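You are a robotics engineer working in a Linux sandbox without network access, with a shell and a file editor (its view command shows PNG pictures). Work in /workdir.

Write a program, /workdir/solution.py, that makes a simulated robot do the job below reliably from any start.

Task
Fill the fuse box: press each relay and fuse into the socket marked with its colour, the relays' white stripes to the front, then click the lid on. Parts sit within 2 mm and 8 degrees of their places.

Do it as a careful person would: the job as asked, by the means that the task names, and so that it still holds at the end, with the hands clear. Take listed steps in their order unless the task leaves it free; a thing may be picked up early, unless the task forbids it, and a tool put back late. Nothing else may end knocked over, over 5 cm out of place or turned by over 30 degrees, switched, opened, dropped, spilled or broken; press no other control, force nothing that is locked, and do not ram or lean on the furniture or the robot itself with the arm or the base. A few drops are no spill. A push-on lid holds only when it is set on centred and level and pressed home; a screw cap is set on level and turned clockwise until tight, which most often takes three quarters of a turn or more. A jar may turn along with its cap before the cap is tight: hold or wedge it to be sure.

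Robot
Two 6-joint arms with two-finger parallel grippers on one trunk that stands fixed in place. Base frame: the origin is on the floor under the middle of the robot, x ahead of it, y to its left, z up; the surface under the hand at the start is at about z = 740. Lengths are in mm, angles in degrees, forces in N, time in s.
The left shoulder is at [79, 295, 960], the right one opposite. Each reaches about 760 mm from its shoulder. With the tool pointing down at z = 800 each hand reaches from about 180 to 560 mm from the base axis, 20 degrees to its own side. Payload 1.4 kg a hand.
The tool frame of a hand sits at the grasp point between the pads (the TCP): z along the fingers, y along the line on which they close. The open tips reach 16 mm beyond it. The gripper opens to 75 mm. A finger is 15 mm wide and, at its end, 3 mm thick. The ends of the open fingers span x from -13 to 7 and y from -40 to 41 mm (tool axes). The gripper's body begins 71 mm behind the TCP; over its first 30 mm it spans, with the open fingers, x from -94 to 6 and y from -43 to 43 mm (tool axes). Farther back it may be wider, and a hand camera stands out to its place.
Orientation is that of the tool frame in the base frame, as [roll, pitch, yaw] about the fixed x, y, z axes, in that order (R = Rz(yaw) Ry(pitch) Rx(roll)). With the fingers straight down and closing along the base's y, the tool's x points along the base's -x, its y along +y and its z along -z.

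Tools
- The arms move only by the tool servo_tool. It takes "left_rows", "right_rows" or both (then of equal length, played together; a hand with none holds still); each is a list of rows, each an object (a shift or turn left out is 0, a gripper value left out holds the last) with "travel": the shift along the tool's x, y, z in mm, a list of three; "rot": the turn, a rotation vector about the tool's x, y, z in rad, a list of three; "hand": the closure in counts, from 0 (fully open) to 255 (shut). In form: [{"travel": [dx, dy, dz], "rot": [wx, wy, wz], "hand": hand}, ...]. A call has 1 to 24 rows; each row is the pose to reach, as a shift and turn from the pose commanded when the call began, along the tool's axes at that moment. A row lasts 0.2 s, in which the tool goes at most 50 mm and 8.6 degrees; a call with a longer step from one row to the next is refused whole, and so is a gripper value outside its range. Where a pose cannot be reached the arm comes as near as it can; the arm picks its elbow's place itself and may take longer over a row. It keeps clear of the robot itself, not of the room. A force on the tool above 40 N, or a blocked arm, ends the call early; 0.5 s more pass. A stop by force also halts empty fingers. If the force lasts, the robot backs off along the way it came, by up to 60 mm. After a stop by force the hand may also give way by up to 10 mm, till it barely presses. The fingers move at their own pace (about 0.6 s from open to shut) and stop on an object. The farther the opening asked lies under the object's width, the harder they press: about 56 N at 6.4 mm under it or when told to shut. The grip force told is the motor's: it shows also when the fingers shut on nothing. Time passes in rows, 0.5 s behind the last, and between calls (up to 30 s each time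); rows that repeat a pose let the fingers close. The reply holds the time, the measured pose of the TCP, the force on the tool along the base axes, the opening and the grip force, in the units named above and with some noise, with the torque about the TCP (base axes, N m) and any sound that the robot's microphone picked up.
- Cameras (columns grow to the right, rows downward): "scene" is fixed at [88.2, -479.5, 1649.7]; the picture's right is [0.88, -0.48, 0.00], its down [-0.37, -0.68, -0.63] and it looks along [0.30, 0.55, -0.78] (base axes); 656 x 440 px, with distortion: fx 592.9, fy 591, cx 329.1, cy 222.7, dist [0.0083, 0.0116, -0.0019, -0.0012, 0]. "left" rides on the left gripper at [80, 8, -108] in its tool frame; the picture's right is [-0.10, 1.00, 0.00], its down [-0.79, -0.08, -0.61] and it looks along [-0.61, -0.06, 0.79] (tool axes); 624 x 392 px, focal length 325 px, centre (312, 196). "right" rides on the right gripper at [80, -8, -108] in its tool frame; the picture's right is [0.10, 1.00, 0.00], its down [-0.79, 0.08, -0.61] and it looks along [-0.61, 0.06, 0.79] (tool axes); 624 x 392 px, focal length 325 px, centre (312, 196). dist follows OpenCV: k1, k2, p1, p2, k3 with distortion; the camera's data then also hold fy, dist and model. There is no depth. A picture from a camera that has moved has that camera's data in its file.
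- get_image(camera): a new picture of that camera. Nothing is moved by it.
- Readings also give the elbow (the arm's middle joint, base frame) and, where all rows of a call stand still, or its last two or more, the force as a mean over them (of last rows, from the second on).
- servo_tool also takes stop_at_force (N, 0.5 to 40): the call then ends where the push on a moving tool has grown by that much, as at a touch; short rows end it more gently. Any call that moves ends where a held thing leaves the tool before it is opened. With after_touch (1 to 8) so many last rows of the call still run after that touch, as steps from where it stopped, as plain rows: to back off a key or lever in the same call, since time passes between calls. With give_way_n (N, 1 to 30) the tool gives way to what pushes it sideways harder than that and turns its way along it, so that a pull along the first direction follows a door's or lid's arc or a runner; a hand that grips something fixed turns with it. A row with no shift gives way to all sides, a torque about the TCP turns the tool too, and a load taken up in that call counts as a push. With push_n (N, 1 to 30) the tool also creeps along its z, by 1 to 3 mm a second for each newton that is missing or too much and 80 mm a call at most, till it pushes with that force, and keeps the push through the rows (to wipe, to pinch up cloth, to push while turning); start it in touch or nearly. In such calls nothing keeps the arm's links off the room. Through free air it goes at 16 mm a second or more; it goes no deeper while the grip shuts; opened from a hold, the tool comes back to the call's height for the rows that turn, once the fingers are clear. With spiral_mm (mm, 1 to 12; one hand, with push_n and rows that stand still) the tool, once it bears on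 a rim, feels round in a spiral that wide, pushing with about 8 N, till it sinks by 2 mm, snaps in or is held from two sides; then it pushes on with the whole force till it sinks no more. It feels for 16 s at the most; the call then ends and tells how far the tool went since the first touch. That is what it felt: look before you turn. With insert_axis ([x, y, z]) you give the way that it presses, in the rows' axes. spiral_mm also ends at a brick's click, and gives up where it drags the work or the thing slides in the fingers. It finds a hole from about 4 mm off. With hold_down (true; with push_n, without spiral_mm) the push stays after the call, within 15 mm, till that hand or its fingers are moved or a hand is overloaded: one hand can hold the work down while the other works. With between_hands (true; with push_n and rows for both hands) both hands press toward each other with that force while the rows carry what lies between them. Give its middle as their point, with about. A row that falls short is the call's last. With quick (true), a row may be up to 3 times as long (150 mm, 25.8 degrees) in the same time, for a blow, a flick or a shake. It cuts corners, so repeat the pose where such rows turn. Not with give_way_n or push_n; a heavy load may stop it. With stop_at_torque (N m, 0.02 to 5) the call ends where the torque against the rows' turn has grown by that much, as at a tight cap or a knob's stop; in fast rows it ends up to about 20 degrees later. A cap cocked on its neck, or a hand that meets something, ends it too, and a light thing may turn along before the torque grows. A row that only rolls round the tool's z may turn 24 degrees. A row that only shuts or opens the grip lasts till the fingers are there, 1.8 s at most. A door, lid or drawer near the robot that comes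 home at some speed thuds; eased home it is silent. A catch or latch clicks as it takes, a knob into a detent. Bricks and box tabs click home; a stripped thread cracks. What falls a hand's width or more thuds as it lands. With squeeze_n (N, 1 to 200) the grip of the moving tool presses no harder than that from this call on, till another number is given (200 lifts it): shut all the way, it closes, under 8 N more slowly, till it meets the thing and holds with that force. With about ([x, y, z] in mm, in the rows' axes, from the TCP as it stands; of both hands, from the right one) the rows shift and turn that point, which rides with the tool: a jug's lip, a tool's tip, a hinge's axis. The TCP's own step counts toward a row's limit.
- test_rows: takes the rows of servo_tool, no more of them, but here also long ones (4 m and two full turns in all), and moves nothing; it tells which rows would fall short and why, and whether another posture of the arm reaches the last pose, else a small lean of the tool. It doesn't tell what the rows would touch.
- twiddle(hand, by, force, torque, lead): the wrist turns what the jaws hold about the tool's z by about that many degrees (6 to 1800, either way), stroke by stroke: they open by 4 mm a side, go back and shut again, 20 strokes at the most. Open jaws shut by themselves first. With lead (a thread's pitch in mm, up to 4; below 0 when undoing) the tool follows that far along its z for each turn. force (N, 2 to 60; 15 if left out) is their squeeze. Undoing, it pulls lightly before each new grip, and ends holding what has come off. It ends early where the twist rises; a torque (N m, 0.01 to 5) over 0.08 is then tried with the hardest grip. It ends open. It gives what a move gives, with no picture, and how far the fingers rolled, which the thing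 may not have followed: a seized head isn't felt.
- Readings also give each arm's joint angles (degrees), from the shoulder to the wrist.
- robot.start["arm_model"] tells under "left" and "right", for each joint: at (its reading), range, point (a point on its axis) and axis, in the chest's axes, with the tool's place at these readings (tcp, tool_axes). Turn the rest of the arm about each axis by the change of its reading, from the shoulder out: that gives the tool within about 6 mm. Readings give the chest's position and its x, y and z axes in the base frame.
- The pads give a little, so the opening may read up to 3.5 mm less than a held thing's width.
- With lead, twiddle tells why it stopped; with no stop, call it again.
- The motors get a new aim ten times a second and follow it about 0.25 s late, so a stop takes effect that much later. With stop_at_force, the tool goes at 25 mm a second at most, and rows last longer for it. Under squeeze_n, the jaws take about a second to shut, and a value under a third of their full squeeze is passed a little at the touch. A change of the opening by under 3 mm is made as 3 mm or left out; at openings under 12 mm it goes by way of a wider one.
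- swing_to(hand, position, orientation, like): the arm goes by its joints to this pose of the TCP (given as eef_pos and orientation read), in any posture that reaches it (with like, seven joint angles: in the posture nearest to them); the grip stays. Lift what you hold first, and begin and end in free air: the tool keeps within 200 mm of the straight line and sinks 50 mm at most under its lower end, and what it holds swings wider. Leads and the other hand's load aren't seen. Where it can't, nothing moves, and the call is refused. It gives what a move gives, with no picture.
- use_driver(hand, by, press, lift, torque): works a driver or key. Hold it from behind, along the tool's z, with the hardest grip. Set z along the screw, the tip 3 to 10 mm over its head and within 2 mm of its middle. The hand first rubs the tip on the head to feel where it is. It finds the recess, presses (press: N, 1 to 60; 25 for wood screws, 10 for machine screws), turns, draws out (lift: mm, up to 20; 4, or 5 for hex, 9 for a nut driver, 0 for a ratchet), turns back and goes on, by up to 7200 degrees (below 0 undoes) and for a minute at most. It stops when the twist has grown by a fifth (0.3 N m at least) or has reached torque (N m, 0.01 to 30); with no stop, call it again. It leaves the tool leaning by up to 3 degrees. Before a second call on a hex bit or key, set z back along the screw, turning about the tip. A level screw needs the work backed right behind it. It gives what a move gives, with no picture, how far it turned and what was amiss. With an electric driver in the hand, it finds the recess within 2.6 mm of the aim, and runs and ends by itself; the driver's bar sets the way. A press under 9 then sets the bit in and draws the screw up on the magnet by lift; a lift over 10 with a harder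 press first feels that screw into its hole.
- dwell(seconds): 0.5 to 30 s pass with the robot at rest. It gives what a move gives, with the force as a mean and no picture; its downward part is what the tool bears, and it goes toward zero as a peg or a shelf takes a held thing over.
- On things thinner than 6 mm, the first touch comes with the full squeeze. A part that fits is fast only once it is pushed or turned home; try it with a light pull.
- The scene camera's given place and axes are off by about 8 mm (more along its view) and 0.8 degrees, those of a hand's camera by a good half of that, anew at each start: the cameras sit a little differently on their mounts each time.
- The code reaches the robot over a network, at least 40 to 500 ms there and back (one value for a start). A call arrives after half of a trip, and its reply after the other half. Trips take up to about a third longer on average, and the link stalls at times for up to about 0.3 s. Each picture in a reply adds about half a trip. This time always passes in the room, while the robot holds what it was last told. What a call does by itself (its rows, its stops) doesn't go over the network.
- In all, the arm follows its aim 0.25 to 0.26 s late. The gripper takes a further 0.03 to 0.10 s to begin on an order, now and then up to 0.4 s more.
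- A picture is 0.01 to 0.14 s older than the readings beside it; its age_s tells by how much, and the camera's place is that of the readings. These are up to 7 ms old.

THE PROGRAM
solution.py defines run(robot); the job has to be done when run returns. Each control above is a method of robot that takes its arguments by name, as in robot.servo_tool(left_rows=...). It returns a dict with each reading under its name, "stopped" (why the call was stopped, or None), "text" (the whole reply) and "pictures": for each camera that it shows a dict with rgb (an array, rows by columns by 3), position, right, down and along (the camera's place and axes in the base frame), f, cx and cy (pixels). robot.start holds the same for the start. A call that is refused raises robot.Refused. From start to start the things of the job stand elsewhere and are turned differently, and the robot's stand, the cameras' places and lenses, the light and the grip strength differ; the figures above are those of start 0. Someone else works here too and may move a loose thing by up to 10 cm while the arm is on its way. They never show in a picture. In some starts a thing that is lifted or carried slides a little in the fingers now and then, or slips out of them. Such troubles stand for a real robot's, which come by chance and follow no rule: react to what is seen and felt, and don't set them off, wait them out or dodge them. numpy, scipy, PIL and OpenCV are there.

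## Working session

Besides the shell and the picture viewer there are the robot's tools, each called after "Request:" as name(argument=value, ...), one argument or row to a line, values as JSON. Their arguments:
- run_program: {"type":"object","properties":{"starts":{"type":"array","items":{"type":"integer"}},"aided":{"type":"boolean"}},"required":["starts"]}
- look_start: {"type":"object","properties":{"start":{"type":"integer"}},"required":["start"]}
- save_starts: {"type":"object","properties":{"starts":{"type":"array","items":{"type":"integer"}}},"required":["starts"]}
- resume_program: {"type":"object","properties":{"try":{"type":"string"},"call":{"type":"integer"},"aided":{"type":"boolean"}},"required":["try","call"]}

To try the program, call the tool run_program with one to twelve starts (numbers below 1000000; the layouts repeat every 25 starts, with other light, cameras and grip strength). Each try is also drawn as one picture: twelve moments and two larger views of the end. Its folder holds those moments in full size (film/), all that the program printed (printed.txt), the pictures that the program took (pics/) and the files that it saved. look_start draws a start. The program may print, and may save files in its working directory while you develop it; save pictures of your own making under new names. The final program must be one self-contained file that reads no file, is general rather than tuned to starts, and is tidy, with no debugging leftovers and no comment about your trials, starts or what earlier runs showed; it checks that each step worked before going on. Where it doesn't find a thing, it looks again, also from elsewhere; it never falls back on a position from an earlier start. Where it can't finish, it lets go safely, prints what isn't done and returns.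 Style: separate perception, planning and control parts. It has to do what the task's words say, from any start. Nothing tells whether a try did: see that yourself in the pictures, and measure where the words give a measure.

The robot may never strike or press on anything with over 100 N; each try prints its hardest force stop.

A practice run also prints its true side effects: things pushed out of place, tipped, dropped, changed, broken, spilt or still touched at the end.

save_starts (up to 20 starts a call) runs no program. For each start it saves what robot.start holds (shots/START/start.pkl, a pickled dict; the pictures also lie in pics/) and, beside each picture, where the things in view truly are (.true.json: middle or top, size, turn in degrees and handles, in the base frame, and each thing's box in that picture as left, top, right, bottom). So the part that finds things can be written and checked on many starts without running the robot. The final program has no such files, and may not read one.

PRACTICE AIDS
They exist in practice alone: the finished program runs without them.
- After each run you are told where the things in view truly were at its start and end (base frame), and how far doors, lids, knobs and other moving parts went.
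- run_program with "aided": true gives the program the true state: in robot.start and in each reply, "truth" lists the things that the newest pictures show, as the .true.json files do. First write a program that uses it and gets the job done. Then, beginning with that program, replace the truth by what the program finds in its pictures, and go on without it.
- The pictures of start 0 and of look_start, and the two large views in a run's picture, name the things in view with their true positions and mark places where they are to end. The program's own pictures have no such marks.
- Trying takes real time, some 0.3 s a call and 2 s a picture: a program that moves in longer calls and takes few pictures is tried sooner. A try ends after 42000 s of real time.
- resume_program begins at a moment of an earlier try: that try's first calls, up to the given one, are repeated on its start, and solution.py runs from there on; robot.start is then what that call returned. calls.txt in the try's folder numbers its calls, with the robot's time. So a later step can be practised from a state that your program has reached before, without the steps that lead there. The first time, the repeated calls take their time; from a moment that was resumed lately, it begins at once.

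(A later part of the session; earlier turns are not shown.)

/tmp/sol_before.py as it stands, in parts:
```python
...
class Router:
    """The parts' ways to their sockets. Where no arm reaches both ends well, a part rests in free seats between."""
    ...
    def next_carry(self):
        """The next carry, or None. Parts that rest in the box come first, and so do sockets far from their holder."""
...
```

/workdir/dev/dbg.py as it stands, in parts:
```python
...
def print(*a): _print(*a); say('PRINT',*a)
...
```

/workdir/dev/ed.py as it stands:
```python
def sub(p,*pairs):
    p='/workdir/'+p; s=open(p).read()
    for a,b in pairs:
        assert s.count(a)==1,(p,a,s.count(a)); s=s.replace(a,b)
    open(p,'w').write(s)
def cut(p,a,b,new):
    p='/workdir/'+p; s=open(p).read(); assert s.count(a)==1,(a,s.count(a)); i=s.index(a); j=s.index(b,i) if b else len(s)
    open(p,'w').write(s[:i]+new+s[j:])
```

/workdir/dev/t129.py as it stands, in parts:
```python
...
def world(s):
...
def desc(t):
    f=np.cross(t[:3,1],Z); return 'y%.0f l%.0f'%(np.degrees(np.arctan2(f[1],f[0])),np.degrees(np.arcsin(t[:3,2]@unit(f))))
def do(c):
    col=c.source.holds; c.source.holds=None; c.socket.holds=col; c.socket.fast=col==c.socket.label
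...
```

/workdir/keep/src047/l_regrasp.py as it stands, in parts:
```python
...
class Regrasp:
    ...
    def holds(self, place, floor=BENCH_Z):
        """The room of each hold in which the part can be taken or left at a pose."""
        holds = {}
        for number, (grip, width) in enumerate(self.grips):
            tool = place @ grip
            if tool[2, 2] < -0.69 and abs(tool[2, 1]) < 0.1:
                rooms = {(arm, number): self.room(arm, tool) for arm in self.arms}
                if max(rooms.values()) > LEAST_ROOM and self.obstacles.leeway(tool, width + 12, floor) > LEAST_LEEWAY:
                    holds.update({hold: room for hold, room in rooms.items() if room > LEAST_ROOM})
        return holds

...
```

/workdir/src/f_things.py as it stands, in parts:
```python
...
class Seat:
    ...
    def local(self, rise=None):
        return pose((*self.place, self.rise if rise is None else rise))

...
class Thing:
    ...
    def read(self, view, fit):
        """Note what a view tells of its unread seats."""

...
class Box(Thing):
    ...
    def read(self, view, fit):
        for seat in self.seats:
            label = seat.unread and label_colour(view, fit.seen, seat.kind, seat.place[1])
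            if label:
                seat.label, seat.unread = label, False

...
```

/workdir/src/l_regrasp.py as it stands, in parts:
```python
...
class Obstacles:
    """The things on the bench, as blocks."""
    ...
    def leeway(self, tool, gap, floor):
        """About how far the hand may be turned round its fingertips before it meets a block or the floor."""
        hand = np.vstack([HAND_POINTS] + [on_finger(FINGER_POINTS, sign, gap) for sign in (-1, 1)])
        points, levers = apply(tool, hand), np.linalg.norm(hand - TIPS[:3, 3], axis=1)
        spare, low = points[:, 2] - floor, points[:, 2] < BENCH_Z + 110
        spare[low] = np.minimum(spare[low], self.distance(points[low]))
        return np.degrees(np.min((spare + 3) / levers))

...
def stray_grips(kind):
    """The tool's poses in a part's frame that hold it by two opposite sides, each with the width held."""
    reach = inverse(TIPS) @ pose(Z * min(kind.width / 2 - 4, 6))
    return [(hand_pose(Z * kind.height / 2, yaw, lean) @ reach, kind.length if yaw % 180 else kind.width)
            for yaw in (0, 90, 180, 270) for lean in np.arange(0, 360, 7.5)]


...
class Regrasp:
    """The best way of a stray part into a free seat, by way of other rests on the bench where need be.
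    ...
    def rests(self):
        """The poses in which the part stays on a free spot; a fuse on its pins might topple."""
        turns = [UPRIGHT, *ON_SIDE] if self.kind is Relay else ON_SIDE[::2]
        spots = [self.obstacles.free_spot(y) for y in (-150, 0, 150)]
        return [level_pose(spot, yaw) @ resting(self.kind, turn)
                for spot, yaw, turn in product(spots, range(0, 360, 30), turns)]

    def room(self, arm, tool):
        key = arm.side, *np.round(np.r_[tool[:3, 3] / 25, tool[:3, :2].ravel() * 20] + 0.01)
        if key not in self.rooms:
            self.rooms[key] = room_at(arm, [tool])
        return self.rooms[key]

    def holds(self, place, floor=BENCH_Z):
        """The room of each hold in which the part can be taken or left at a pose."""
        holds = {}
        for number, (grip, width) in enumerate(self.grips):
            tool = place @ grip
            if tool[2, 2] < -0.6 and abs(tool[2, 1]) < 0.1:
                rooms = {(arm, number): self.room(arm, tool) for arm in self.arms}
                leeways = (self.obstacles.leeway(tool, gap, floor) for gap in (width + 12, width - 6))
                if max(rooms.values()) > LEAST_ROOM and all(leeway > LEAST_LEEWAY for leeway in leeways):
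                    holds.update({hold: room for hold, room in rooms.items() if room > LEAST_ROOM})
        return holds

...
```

```bash
cd /workdir; python - <<'EOF'
exec(open('dev/ed.py').read())
sub('src/l_regrasp.py',('tool[2, 2] < -0.6 ','tool[2, 2] < -0.69 '))
EOF
python dev/t127.py 051 | grep -o "felt [-0-9.]*" | tr '\n' ' '; cd dev; cat > t135.py <<'EOF'
from t129 import *
for s in (0,14,18):
    arms,box,hs,lid=world(s); n=0
    while c:=Router(arms,box,hs).next_carry():
        if c.source.kind is Fuse and c.source.thing is not box:
            n+=1
            if n==8: colour=c.source.holds; c.source.holds=None; break
        do(c)
    ob=Obstacles([box,*hs,lid])
    r=Regrasp.__new__(Regrasp); r.arms,r.obstacles,r.kind,r.grips,r.rooms=arms,ob,Fuse,stray_grips(Fuse),{}
    good=set()
    for seat in box.seats+hs[1].seats:
        if seat.kind is Fuse and not seat.holds:
            H={h:v for h,v in r.holds(seat.thing.latest@seat.local(-2)).items() if r.grips[h[1]][1]==30 and abs(r.grips[h[1]][0][2,2])<0.72}
            good|=set(H); print(s,seat,[(h[0].side,h[1],desc(seat.thing.latest@r.grips[h[1]][0]),round(v)) for h,v in H.items()])
    for p in r.rests():
        for a,k in good:
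            T=p@r.grips[k][0]
            if T[2,2]<-0.69 and (rm:=r.room(a,T))>3 and k<96: print('   rest',p[:2,3].round(),a.side,k,desc(T),'room %.0f'%rm,'lw %.1f'%ob.leeway(T,42,740))
EOF
python t135.py
```

```text
felt -3.06 felt -1.56 felt -3.64 felt -3.75 felt -3.42 felt -2.49 felt -3.35 felt -1.98 felt -3.61 felt -4.71 felt 1.13 felt -2.34 felt -5.51 felt -4.29 felt -3.45 felt -2.72 felt -2.33 felt -2.3 felt 0.46 felt -0.62 felt -3.97 felt 0.31 felt 0.75 felt -3.27 felt -1.56 felt -0.57 0 fuse place 7 of the fuse box [('right', 54, 'y90 l45', 51)]
0 fuse place 1 of the fuse holder [('right', 54, 'y91 l45', 43)]
0 fuse place 2 of the fuse holder [('right', 54, 'y91 l45', 35), ('left', 150, 'y-89 l45', 35), ('right', 186, 'y-89 l-45', 33)]
0 fuse place 3 of the fuse holder [('right', 54, 'y91 l45', 26), ('right', 186, 'y-89 l-45', 32)]
0 fuse place 4 of the fuse holder [('right', 54, 'y91 l45', 17), ('right', 150, 'y-89 l45', 3), ('right', 186, 'y-89 l-45', 23)]
0 fuse place 5 of the fuse holder [('right', 54, 'y91 l45', 34)]
0 fuse place 6 of the fuse holder [('right', 54, 'y91 l45', 28), ('right', 186, 'y-89 l-45', 29)]
0 fuse place 7 of the fuse holder [('right', 54, 'y91 l45', 21), ('right', 186, 'y-89 l-45', 21)]
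0 fuse place 8 of the fuse holder [('right', 54, 'y91 l45', 13), ('right', 186, 'y-89 l-45', 11)]
   rest [ 370. -139.] right 54 y-90 l-45 room 31 lw 0.9
   rest [ 364. -140.] right 54 y-60 l-45 room 20 lw -2.7
   rest [ 376. -160.] right 54 y120 l-45 room 29 lw 0.9
   rest [ 380. -156.] right 54 y150 l-45 room 18 lw 0.9
   rest [364.  10.] right 54 y-60 l-45 room 36 lw -0.7
   rest [380.  -6.] right 54 y150 l-45 room 36 lw 0.9
   rest [364. 160.] right 54 y-60 l-45 room 16 lw -4.6
14 fuse place 8 of the fuse box [('right', 54, 'y90 l45', 41), ('right', 186, 'y-90 l-45', 26)]
14 fuse place 1 of the fuse holder [('right', 54, 'y68 l45', 42)]
14 fuse place 2 of the fuse holder [('right', 54, 'y68 l45', 33), ('right', 186, 'y-112 l-45', 34)]
14 fuse place 3 of the fuse holder [('right', 54, 'y68 l45', 25), ('right', 186, 'y-112 l-45', 31)]
14 fuse place 4 of the fuse holder [('right', 54, 'y68 l45', 16), ('right', 150, 'y-112 l45', 4), ('right', 186, 'y-112 l-45', 22)]
14 fuse place 5 of the fuse holder [('right', 54, 'y68 l45', 33)]
14 fuse place 6 of the fuse holder [('right', 54, 'y68 l45', 27), ('right', 186, 'y-112 l-45', 28)]
14 fuse place 7 of the fuse holder [('right', 54, 'y68 l45', 20), ('right', 186, 'y-112 l-45', 19)]
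14 fuse place 8 of the fuse holder [('right', 54, 'y68 l45', 11), ('right', 186, 'y-112 l-45', 9)]
   rest [ 370. -139.] right 54 y-90 l-45 room 30 lw 0.9
   rest [ 364. -140.] right 54 y-60 l-45 room 20 lw 0.9
   rest [ 376. -160.] right 54 y120 l-45 room 29 lw 0.9
   rest [ 380. -156.] right 54 y150 l-45 room 19 lw 0.9
   rest [364.  10.] right 54 y-60 l-45 room 36 lw -4.6
   rest [380.  -6.] right 54 y150 l-45 room 36 lw 0.9
   rest [324. 140.] right 54 y-60 l-45 room 14 lw 0.9
   rest [341. 130.] right 54 y180 l-45 room 6 lw 0.9
18 fuse place 8 of the fuse box [('right', 54, 'y90 l45', 45), ('right', 186, 'y-90 l-45', 17)]
18 fuse place 1 of the fuse holder [('right', 54, 'y53 l45', 53)]
18 fuse place 2 of the fuse holder [('right', 54, 'y53 l45', 50)]
18 fuse place 3 of the fuse holder [('right', 54, 'y53 l45', 48), ('right', 186, 'y-127 l-45', 10)]
18 fuse place 4 of the fuse holder [('right', 54, 'y53 l45', 45), ('right', 186, 'y-127 l-45', 21)]
18 fuse place 5 of the fuse holder [('right', 54, 'y53 l45', 51)]
18 fuse place 6 of the fuse holder [('right', 54, 'y53 l45', 49), ('right', 186, 'y-127 l-45', 4)]
18 fuse place 7 of the fuse holder [('right', 54, 'y53 l45', 46), ('right', 186, 'y-127 l-45', 13)]
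18 fuse place 8 of the fuse holder [('right', 54, 'y53 l45', 45), ('right', 186, 'y-127 l-45', 22)]
   rest [ 370. -139.] right 54 y-90 l-45 room 31 lw 0.9
   rest [ 364. -140.] right 54 y-60 l-45 room 20 lw -2.7
   rest [ 376. -160.] right 54 y120 l-45 room 30 lw 0.9
   rest [ 380. -156.] right 54 y150 l-45 room 18 lw 0.9
   rest [364.  10.] right 54 y-60 l-45 room 36 lw -1.8
   rest [380.  -6.] right 54 y150 l-45 room 36 lw 0.9
   rest [344. 120.] right 54 y-60 l-45 room 19 lw 0.5
   rest [360. 104.] right 54 y150 l-45 room 4 lw 0.9
   rest [361. 110.] right 54 y180 l-45 room 4 lw 0.9
```

```bash
cd /workdir/dev; sed -i 's/ and k<96: print/ and k>180: print/; s/good|=set(H); print(.*$/good|=set(H)/; s/"lw %.1f"//' t135.py; sed -i "s/'lw %.1f'%ob.leeway(T,42,740))/'lw %.1f'%ob.leeway(T,42,740),'%.1f'%ob.leeway(T,24,740))/" t135.py; python t135.py
```

```text
   rest [ 370. -139.] right 186 y90 l45 room 41 lw 6.6 8.9
   rest [ 376. -160.] right 186 y-60 l45 room 11 lw 6.6 8.9
   rest [ 380. -156.] right 186 y-30 l45 room 41 lw 6.6 8.9
   rest [ 381. -150.] right 186 y-0 l45 room 25 lw 6.6 8.9
   rest [ 380. -144.] right 186 y30 l45 room 21 lw 6.6 8.9
   rest [ 376. -140.] right 186 y60 l45 room 28 lw 6.6 8.9
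   rest [370.  11.] right 186 y90 l45 room 52 lw 6.6 8.9
   rest [364.  10.] right 186 y120 l45 room 29 lw 1.1 1.1
   rest [380.  -6.] right 186 y-30 l45 room 32 lw 6.6 8.9
   rest [381.  -0.] right 186 y-0 l45 room 53 lw 6.6 8.9
   rest [380.   6.] right 186 y30 l45 room 43 lw 6.6 8.9
   rest [376.  10.] right 186 y60 l45 room 43 lw 6.6 8.9
   rest [370. 161.] right 186 y90 l45 room 43 lw 6.6 8.9
   rest [364. 160.] right 186 y120 l45 room 35 lw 0.4 0.4
   rest [381. 150.] right 186 y-0 l45 room 37 lw 6.6 8.9
   rest [380. 156.] right 186 y30 l45 room 40 lw 6.6 8.9
   rest [376. 160.] right 186 y60 l45 room 42 lw 6.6 8.9
   rest [ 370. -139.] right 186 y90 l45 room 42 lw 6.6 8.9
   rest [ 376. -160.] right 186 y-60 l45 room 11 lw 6.6 8.9
   rest [ 380. -156.] right 186 y-30 l45 room 41 lw 6.6 8.9
   rest [ 381. -150.] right 186 y-0 l45 room 25 lw 6.6 8.9
   rest [ 380. -144.] right 186 y30 l45 room 21 lw 6.6 8.9
   rest [ 376. -140.] right 186 y60 l45 room 28 lw 6.6 8.9
   rest [370.  11.] right 186 y90 l45 room 52 lw 6.6 8.9
   rest [364.  10.] right 186 y120 l45 room 29 lw 0.4 0.4
   rest [380.  -6.] right 186 y-30 l45 room 32 lw 6.6 8.9
   rest [381.  -0.] right 186 y-0 l45 room 53 lw 6.6 8.9
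   rest [380.   6.] right 186 y30 l45 room 43 lw 6.6 8.9
   rest [376.  10.] right 186 y60 l45 room 43 lw 6.6 8.9
   rest [330. 141.] right 186 y90 l45 room 53 lw 6.6 8.9
   rest [324. 140.] right 186 y120 l45 room 46 lw 6.6 8.9
   rest [340. 136.] right 186 y30 l45 room 15 lw 6.6 8.9
   rest [336. 140.] right 186 y60 l45 room 52 lw 6.6 8.9
   rest [ 370. -139.] right 186 y90 l45 room 41 lw 6.6 8.9
   rest [ 376. -160.] right 186 y-60 l45 room 11 lw 6.6 8.9
   rest [ 380. -156.] right 186 y-30 l45 room 41 lw 6.6 8.9
   rest [ 381. -150.] right 186 y-0 l45 room 25 lw 6.6 8.9
   rest [ 380. -144.] right 186 y30 l45 room 21 lw 6.6 8.9
   rest [ 376. -140.] right 186 y60 l45 room 28 lw 6.6 8.9
   rest [370.  11.] right 186 y90 l45 room 52 lw 6.6 8.9
   rest [364.  10.] right 186 y120 l45 room 29 lw 6.5 6.5
   rest [380.  -6.] right 186 y-30 l45 room 32 lw 6.6 8.9
   rest [381.  -0.] right 186 y-0 l45 room 53 lw 6.6 8.9
   rest [380.   6.] right 186 y30 l45 room 43 lw 6.6 8.9
   rest [376.  10.] right 186 y60 l45 room 43 lw 6.6 8.9
   rest [350. 121.] right 186 y90 l45 room 59 lw 6.6 8.9
   rest [344. 120.] right 186 y120 l45 room 42 lw 6.6 6.7
   rest [360. 104.] right 186 y-30 l45 room 7 lw 6.6 8.9
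   rest [361. 110.] right 186 y-0 l45 room 38 lw 6.6 8.9
   rest [360. 116.] right 186 y30 l45 room 60 lw 6.6 8.9
   rest [356. 120.] right 186 y60 l45 room 61 lw 6.6 8.9
```

```bash
cd /workdir && ls && ls src dev keep && wc -l src/*.py
```

```text
__pycache__
dev
keep
pics
runs
shots
solution.py
src
start0
view
dev:
bundle.py
cases.pkl
crop.py
dbg.py
dig.py
e1.py
e2.py
e3.py
ed.py
ent.py
ent2.py
fits0.pkl
fits1.pkl
head.py
kin.py
layouts.pkl
lib.py
lying.pkl
map.pkl
mk.sh
mm.py
mont.py
mont2.py
pics.py
replay.py
rp.py
scans_028_start1.pkl
scans_028_start2.pkl
scans_028_start4.pkl
scans_028_start7.pkl
show.py
strays.pkl
strays21.pkl
strays27.pkl
t1.py
t10.py
t100.py
t101.py
t102.py
t103.py
t104.py
t105.py
t106.py
t107.py
t108.py
t109.py
t11.py
t110.py
t111.py
t112.py
t113.py
t114.py
t115.py
t116.py
t117.py
t118.py
t119.py
t12.py
t120.py
t121.py
t122.py
t123.py
t124.py
t125.py
t126.py
t127.py
t128.py
t129.py
t13.py
t130.py
t131.py
t132.py
t133.py
t134.py
t135.py
t14.py
t15.py
t16.py
t17.py
t18.py
t19.py
t2.py
t20.py
t21.py
t22.py
t23.py
t24.py
t25.py
t26.py
t27.py
t28.py
t29.py
t3.py
t30.py
t31.py
t32.py
t33.py
t34.py
t35.py
t36.py
t37.py
t38.py
t39.py
t4.py
t40.py
t41.py
t42.py
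t43.py
t44.py
t45.py
t46.py
t47.py
t48.py
t49.py
t5.py
t50.py
t51.py
t52.py
t53.py
t54.py
t55.py
t56.py
t57.py
t58.py
t59.py
t6.py
t60.py
t61.py
t62.py
t63.py
t7.py
t70.py
t71.py
t72.py
t73.py
t74.py
t75.py
t76.py
t77.py
t8.py
t80.py
t81.py
t82.py
t83.py
t84.py
t85.py
t86.py
t87.py
t88.py
t9.py
t90.py
t91.py
t92.py
t93.py
t94.py
t95.py
t96.py
t97.py
t98.py
t99.py
var.py
x0.py
x1.py
x1h.py
x2.py
x3.py
x4.py
x5.py
z_cfg.py
z_data.py
z_drop.py
z_drop2.py
z_end.py
z_ent.py
z_flip.py
z_fuses.py
z_high.py
z_lay.py
z_lid.py
z_push.py
z_slip.py
z_strand.py
z_stray.py
z_swept.py

keep:
solution034.py
solution041.py
solution047.py
src015
src019
src024
src025
src028
src029
src030
src030t
src031
src034
src039
src041
src047

src:
a_geometry.py
b_shapes.py
c_vision.py
d_camera.py
e_colours.py
f_things.py
g_strays.py
k_plan.py
l_regrasp.py
m_arm.py
p_skills.py
y_run.py
   86 src/a_geometry.py
  186 src/b_shapes.py
  274 src/c_vision.py
   50 src/d_camera.py
   88 src/e_colours.py
  260 src/f_things.py
  158 src/g_strays.py
  172 src/k_plan.py
  149 src/l_regrasp.py
  193 src/m_arm.py
  448 src/p_skills.py
   28 src/y_run.py
 2092 total
```

```bash
cd /workdir && cat src/k_plan.py src/l_regrasp.py
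```

```text
# ======================================================================================
# Planning: grasps, views and the order of the parts
# ======================================================================================

TRAVEL_Z, LID_TRAVEL_Z, LOWEST_VIEW_Z = 860.0, 882.0, 830.0
ROOM, FAIR_ROOM, LEAST_ROOM = 36.0, 15.0, 3.0
# The hand's leans, the best first. The extra ones reach more, but are no good for work at the box.
LEANS, EXTRA_LEANS = (20, 24, 28, 32, 36, 16, 12, 8), (0, 41, -8, 46, -16)
LID_LEANS = range(26, 63, 4)


def hands_meet(first, second):
    """Whether two hands at these poses would be in each other's way."""
    sides = [apply(tool, [TIPS[:3, 3], WRIST])[:, 1] for tool in (first, second)]
    return np.abs(sides[0][:, None] - sides[1]).min() < 330


def grasp_of(kind, lean):
    """The tool in a part's frame: the fingertips end a little above its underside."""
    return hand_pose((0, 0, 22.5 if kind is Relay else 21.5), 0, lean)


def lid_grasp(lean):
    """The tool in the lid's frame: the fingertips are on the ends of the handle."""
    return hand_pose((-5, 0, 19.5), 0, lean)


def room_at(arm, tools, height=TRAVEL_Z):
    """The least joint margin at these poses and on the way up from them."""
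    return min(arm.margin(each) for tool in tools for each in (tool, raised(tool, height)))


def choose_lean(room_with, leans, enough):
    """The first lean that leaves enough room, else the one that leaves the most; and that room."""
    options = []
    for lean in leans:
        options.append((room_with(lean), lean))
        if options[-1][0] >= enough:
            break
    return max(options)[::-1]


def viewpoint(arm, target, distance):
    """A pose from which a point shows clear of the fingers; None where the arm reaches none."""
    out = target - arm.linkage.points[0]
    ahead = arm.mount[:3, 3] + distance * turn_about(-Y * 21) @ Z
    for lean in (0, 10, 20, 30, 38, -10, -20):
        for share in (0, 0.5, 1):
            turn = hand_pose((0, 0, 0), share * np.degrees(np.arctan2(out[1], out[0])), lean)
            tool = raised(shifted(turn, target - apply(turn, ahead)), LOWEST_VIEW_Z)
            if room_at(arm, [tool]) > 12:
                return tool
    return None


def search_targets(arm, near):
    """Points to look at for a thing: where it is expected, around there, then all the bench on that arm's side."""
    side = 1 if arm.side == "left" else -1
    bench = [np.array([x, side * y, near[2]]) for x in (380, 560) for y in (0, 200, 400)]
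    around = [near + shift for shift in (0 * X, 70 * side * Y, -50 * X, -70 * side * Y, 50 * X)]
    return around[:2] + sorted(around[2:] + bench, key=lambda point: np.linalg.norm(point - near))


class Carry(namedtuple("Carry", "arm source socket lean room")):
    """One arm takes a part from one seat to another."""

    @property
    def ease(self):
        return min(self.room, ROOM) - 0.3 * abs(self.lean - LEANS[0])


class Router:
    """The parts' ways to their sockets. Where no arm reaches both ends well, a part rests in free seats between."""
    COST_OF_RESTS, COST_OF_SLOT = (0, 3, 15), 9

    def __init__(self, arms, box, holders):
        self.arms, self.box, self.holders = arms, box, holders
        self.room, self.carry = cache(self.room), cache(self.carry)

    def room(self, arm, seat, lean):
        return room_at(arm, [seat.pose(arm) @ grasp_of(seat.kind, lean)])

    def carry(self, source, socket, leans=LEANS, enough=ROOM):
        """The easier carry of the two arms'."""
        def carry_of(arm):
            return Carry(arm, source, socket, *choose_lean(
                lambda lean: min(self.room(arm, source, lean), self.room(arm, socket, lean)), leans, enough))

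        return max(map(carry_of, self.arms), key=lambda carry: carry.ease)

    def worth(self, route):
        slots = sum(carry.socket.thing is not self.box for carry in route)
        return min(carry.ease for carry in route) - self.COST_OF_RESTS[len(route) - 1] - self.COST_OF_SLOT * slots

    def first_carry(self, source, socket):
        """The first carry of the best way from a seat to a socket; None where there is no way."""
        direct = self.carry(source, socket)
        if direct.room >= ROOM - (14 if source.thing is self.box else 6):
            return direct
        stops = [seat for thing in (self.box, *self.holders) for seat in thing.seats
                 if seat.kind is socket.kind and seat.free and seat is not socket]
        routes = ([self.carry(*ends) for ends in pairwise((source, *rests, socket))]
                  for count in range(len(self.COST_OF_RESTS)) for rests in permutations(stops, count))
        ways = [route for route in routes if min(carry.room for carry in route) > LEAST_ROOM]
        return max(ways, key=self.worth)[0] if ways else None

    def next_carry(self):
        """The next carry, or None. Parts that rest in the box come first, and so do sockets far from their holder."""
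        sides = {holder.kind: holder.latest[1, 3] for holder in self.holders}
        sockets = sorted(self.box.seats, key=lambda seat: -abs(seat.pose(self.arms[0])[1, 3] - sides[seat.kind]))
        for thing, socket in product((self.box, *self.holders), sockets):
            carries = filter(None, (self.first_carry(source, socket) for source in thing.seats if socket.takes(source)))
            if carry := max(carries, key=lambda carry: carry.ease, default=None):
                return carry
        return None

    def stranded(self):
        """A carry that only lifts a part which a socket asks for, for when no way by seats is left; or None."""
        lifts = (self.carry(source, source, LEANS + EXTRA_LEANS, FAIR_ROOM)
                 for thing in (self.box, *self.holders) for source in thing.seats
                 if any(socket.takes(source) for socket in self.box.seats))
        return next((lift for lift in lifts if lift.room > LEAST_ROOM), None)


class LidCarry(namedtuple("LidCarry", "arm end lean room")):
    """One arm takes the lid to a pose. The more the hand leans, the less its camera sees of what is below."""

    @property
    def ease(self):
        return min(self.room, ROOM) - 1.5 * (self.lean - LID_LEANS[0])


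def lid_carry(arm, start, end):
    """An arm's easiest carry of the lid from one pose to another."""
    best = None
    for lean in LID_LEANS:
        carry = LidCarry(arm, end, lean, room_at(arm, [start, end] @ lid_grasp(lean), LID_TRAVEL_Z))
        best = carry if best is None or carry.ease > best.ease else best
        if carry.room >= ROOM:
            break
    return best


def lid_rests(obstacles, box, lid):
    """The clear poses for the lid on the bench beside the box, the nearest to its last one first."""
    home, half = box.latest @ LID_HOME, lid.body()[0].half
    rim = [(x * half[0], y * half[1], -LID_HEIGHT) for x, y in product(np.linspace(-1, 1, 21), repeat=2)]
    places = [shifted(home, (x, y, BENCH_Z + LID_HEIGHT - home[2, 3]))
              for x, y in product(range(-50, 111, 20), range(-500, 501, 20))]
    return (place for place in sorted(places, key=lambda place: np.linalg.norm((place - lid.latest)[:3, 3]))
            if obstacles.distance(apply(place, rim)).min() > 12)


def plan_lid(arms, obstacles, box, lid):
    """The lid's carry onto the box; and one to a rest on the bench if that makes it much easier, else None."""
    direct = max((lid_carry(arm, lid.pose(arm), box.pose(arm) @ LID_HOME) for arm in arms), key=lambda each: each.ease)
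    arm, home = direct.arm, direct.end
    wanted = min(lid_carry(arm, home, home).ease - 4, FAIR_ROOM + 8)
    if direct.ease > wanted - 8:
        return direct, None
    fetches = (lid_carry(arm, lid.pose(arm), rest) for rest in lid_rests(obstacles, box, lid)
               if lid_carry(arm, rest, home).ease > wanted)
    return direct, next((fetch for fetch in fetches if fetch.room > 0), None)


def count_parts(box, holders):
    """By kind and colour: the parts that a socket asks for and no seat holds, and those that no socket asks for."""
    wanted = Counter((seat.kind, seat.label) for seat in box.seats)
    held = Counter((seat.kind, seat.holds) for thing in (box, *holders) for seat in thing.seats if seat.holds)
    return list(wanted - held), list(held - wanted)


# ======================================================================================
# Planning: how a fallen part gets into a socket
# ======================================================================================

def filled(corners):
    """Points all through the hull of some corners."""
    corners = np.array(corners, float)
    return np.unique(np.linspace(corners[:, None], corners[None], 5).reshape(-1, 3), axis=0)


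LEAST_LEEWAY = 4.0
FINGER_POINTS = filled([*FINGER_OUTLINE, FINGER_PAD[3]])
HAND_POINTS = np.r_[filled(HAND_CORNERS[:8]), filled(np.r_[HAND_CORNERS[8:], WRIST + CORNER_SIGNS * 35])]


class Obstacles:
    """The things on the bench, as blocks."""

    def __init__(self, things):
        self.blocks = [(inverse(thing.latest @ piece.pose), piece.half)
                       for thing in things for piece in thing.pieces() if isinstance(piece, Block)]

    def distance(self, points):
        """How far each point is from the nearest block; below 0 inside one."""
        beyond = np.array([np.abs(apply(back, points)) - half for back, half in self.blocks])
        return (np.linalg.norm(np.maximum(beyond, 0), axis=-1) + np.minimum(beyond.max(-1), 0)).min(0)

    def leeway(self, tool, gap, floor):
        """About how far the hand may be turned round its fingertips before it meets a block or the floor."""
        hand = np.vstack([HAND_POINTS] + [on_finger(FINGER_POINTS, sign, gap) for sign in (-1, 1)])
        points, levers = apply(tool, hand), np.linalg.norm(hand - TIPS[:3, 3], axis=1)
        spare, low = points[:, 2] - floor, points[:, 2] < BENCH_Z + 110
        spare[low] = np.minimum(spare[low], self.distance(points[low]))
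        return np.degrees(np.min((spare + 3) / levers))

    def free_spot(self, y):
        """A clear point of the bench's front, near a given y."""
        grid = np.array([(x, y + side, BENCH_Z) for x in range(330, 451, 20) for side in range(-160, 161, 20)])
        merit = np.minimum(self.distance(grid), 90) - 0.25 * np.linalg.norm(grid - (380, y, BENCH_Z), axis=1)
        return grid[merit.argmax()]


def stray_grips(kind):
    """The tool's poses in a part's frame that hold it by two opposite sides, each with the width held."""
    reach = inverse(TIPS) @ pose(Z * min(kind.width / 2 - 4, 6))
    return [(hand_pose(Z * kind.height / 2, yaw, lean) @ reach, kind.length if yaw % 180 else kind.width)
            for yaw in (0, 90, 180, 270) for lean in np.arange(0, 360, 7.5)]


def count_alike(place, others):
    return sum(steps_between(place, other, 30, 12) < 1 for other in others)


class Regrasp:
    """The best way of a stray part into a free seat, by way of other rests on the bench where need be.

    A hold is an arm with the number of a grip. A way's worth is its least room, less a cost for each move.
    Holders' slots cost extra; so do seats at which a part has jammed and rests like those in which it has lain.
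    """
    COST_OF_SLOT, COST_OF_JAM, COST_OF_REPEAT = 6, 12, 3

    def __init__(self, arms, seats, obstacles, stray, move_cost, lain):
        self.arms, self.obstacles, self.kind, self.grips = arms, obstacles, stray.kind, stray_grips(stray.kind)
        self.start, self.floor, self.rooms, self.ends = stray.latest @ stray.local, stray.latest[2, 3], {}, {}
        self.here = self.holds(self.start, self.floor)
        for seat in seats:
            if seat.kind is self.kind and not seat.holds and seat.jams < 3:
                cost = self.COST_OF_JAM * seat.jams + (0 if seat.label else self.COST_OF_SLOT)
                self.offer(self.holds(seat.thing.latest @ seat.local(-2)), ROOM, cost, seat)
        if self.here and self.worth(self.here) < ROOM - move_cost:
            rests = [(self.holds(place), place) for place in self.rests()]
            for holds, place in rests * 4:
                self.offer(holds, self.worth(holds), move_cost + self.COST_OF_REPEAT * count_alike(place, lain), place)

    def first_move(self, misses):
        """The arm, the grip, its width and the seat or pose to go to; None where there is no way.

        It favours grips with leeway, and those unlike the tool's poses at which the fingers have missed.
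        """
        def merit(hold):
            grip, width = self.grips[hold[1]]
            tool = self.start @ grip
            leeway = self.obstacles.leeway(tool, width + 12, self.floor)
            return self.worth({hold: self.here[hold]}) + 0.5 * min(leeway, 16) - 6 * count_alike(tool, misses)

        hold = max((hold for hold in self.here if hold in self.ends), key=merit, default=None)
        return hold and (hold[0], *self.grips[hold[1]], self.ends[hold][1])

    def rests(self):
        """The poses in which the part stays on a free spot; a fuse on its pins might topple."""
        turns = [UPRIGHT, *ON_SIDE] if self.kind is Relay else ON_SIDE[::2]
        spots = [self.obstacles.free_spot(y) for y in (-150, 0, 150)]
        return [level_pose(spot, yaw) @ resting(self.kind, turn)
                for spot, yaw, turn in product(spots, range(0, 360, 30), turns)]

    def room(self, arm, tool):
        key = arm.side, *np.round(np.r_[tool[:3, 3] / 25, tool[:3, :2].ravel() * 20] + 0.01)
        if key not in self.rooms:
            self.rooms[key] = room_at(arm, [tool])
        return self.rooms[key]

    def holds(self, place, floor=BENCH_Z):
        """The room of each hold in which the part can be taken or left at a pose."""
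        holds = {}
        for number, (grip, width) in enumerate(self.grips):
            tool = place @ grip
            if tool[2, 2] < -0.69 and abs(tool[2, 1]) < 0.1:
                rooms = {(arm, number): self.room(arm, tool) for arm in self.arms}
                leeways = (self.obstacles.leeway(tool, gap, floor) for gap in (width + 12, width - 6))
                if max(rooms.values()) > LEAST_ROOM and all(leeway > LEAST_LEEWAY for leeway in leeways):
                    holds.update({hold: room for hold, room in rooms.items() if room > LEAST_ROOM})
        return holds

    def offer(self, holds, onward, cost, end):
        """Note an end for each hold that knows no better one; onward is the worth of the way from there."""
        for hold, room in holds.items():
            worth = min(room, onward) - cost
            if worth > self.ends.get(hold, [-np.inf])[0]:
                self.ends[hold] = worth, end

    def worth(self, holds):
        """The worth of the best way that begins with one of these holds."""
        return max((min(room, self.ends[hold][0]) for hold, room in holds.items() if hold in self.ends),
                   default=-np.inf)


def bench_targets(near):
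    """Points to look at that cover the bench, the nearest to a given one first."""
    grid = [np.array([x, y, BENCH_Z]) for x in (290, 420, 550, 680) for y in (-420, -130, 130, 420)]
    return [np.r_[near[:2], BENCH_Z]] + sorted(grid, key=lambda point: np.linalg.norm(point - near))


def plan_drag(arms, obstacles, stray):
    """An arm, its pose in the stray's frame with the fingertips on the part, and a shift into the open; or None."""
    start = stray.latest[:3, 3]
    shifts = [turn_about(Z * angle) @ X * 70 for angle in range(0, 360, 15)]
    shift = max(shifts, key=lambda shift: min(*obstacles.distance(start + np.outer((0.5, 1), shift)), 45)
                - 0.25 * np.linalg.norm(start + shift - obstacles.free_spot(start[1] / 2)))
    top = start + Z * apply(stray.local, extent(stray.kind))[:, 2].max()
    options = []
    for arm, yaw, lean in product(arms, range(-75, 76, 15), (8, 16, 24, 32, 40)):
        tool = hand_pose(top, yaw, lean) @ inverse(TIPS)
        ends = [tool, shifted(tool, shift)]
        if all(obstacles.leeway(end, 0, start[2]) > LEAST_LEEWAY for end in ends):
            options.append((min(room_at(arm, ends), ROOM) - 0.1 * lean, arm, inverse(stray.latest) @ tool))
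    room, arm, tool = max(options, key=lambda option: option[0], default=(0, None, None))
    return (arm, tool, shift) if room > 0 else None
```

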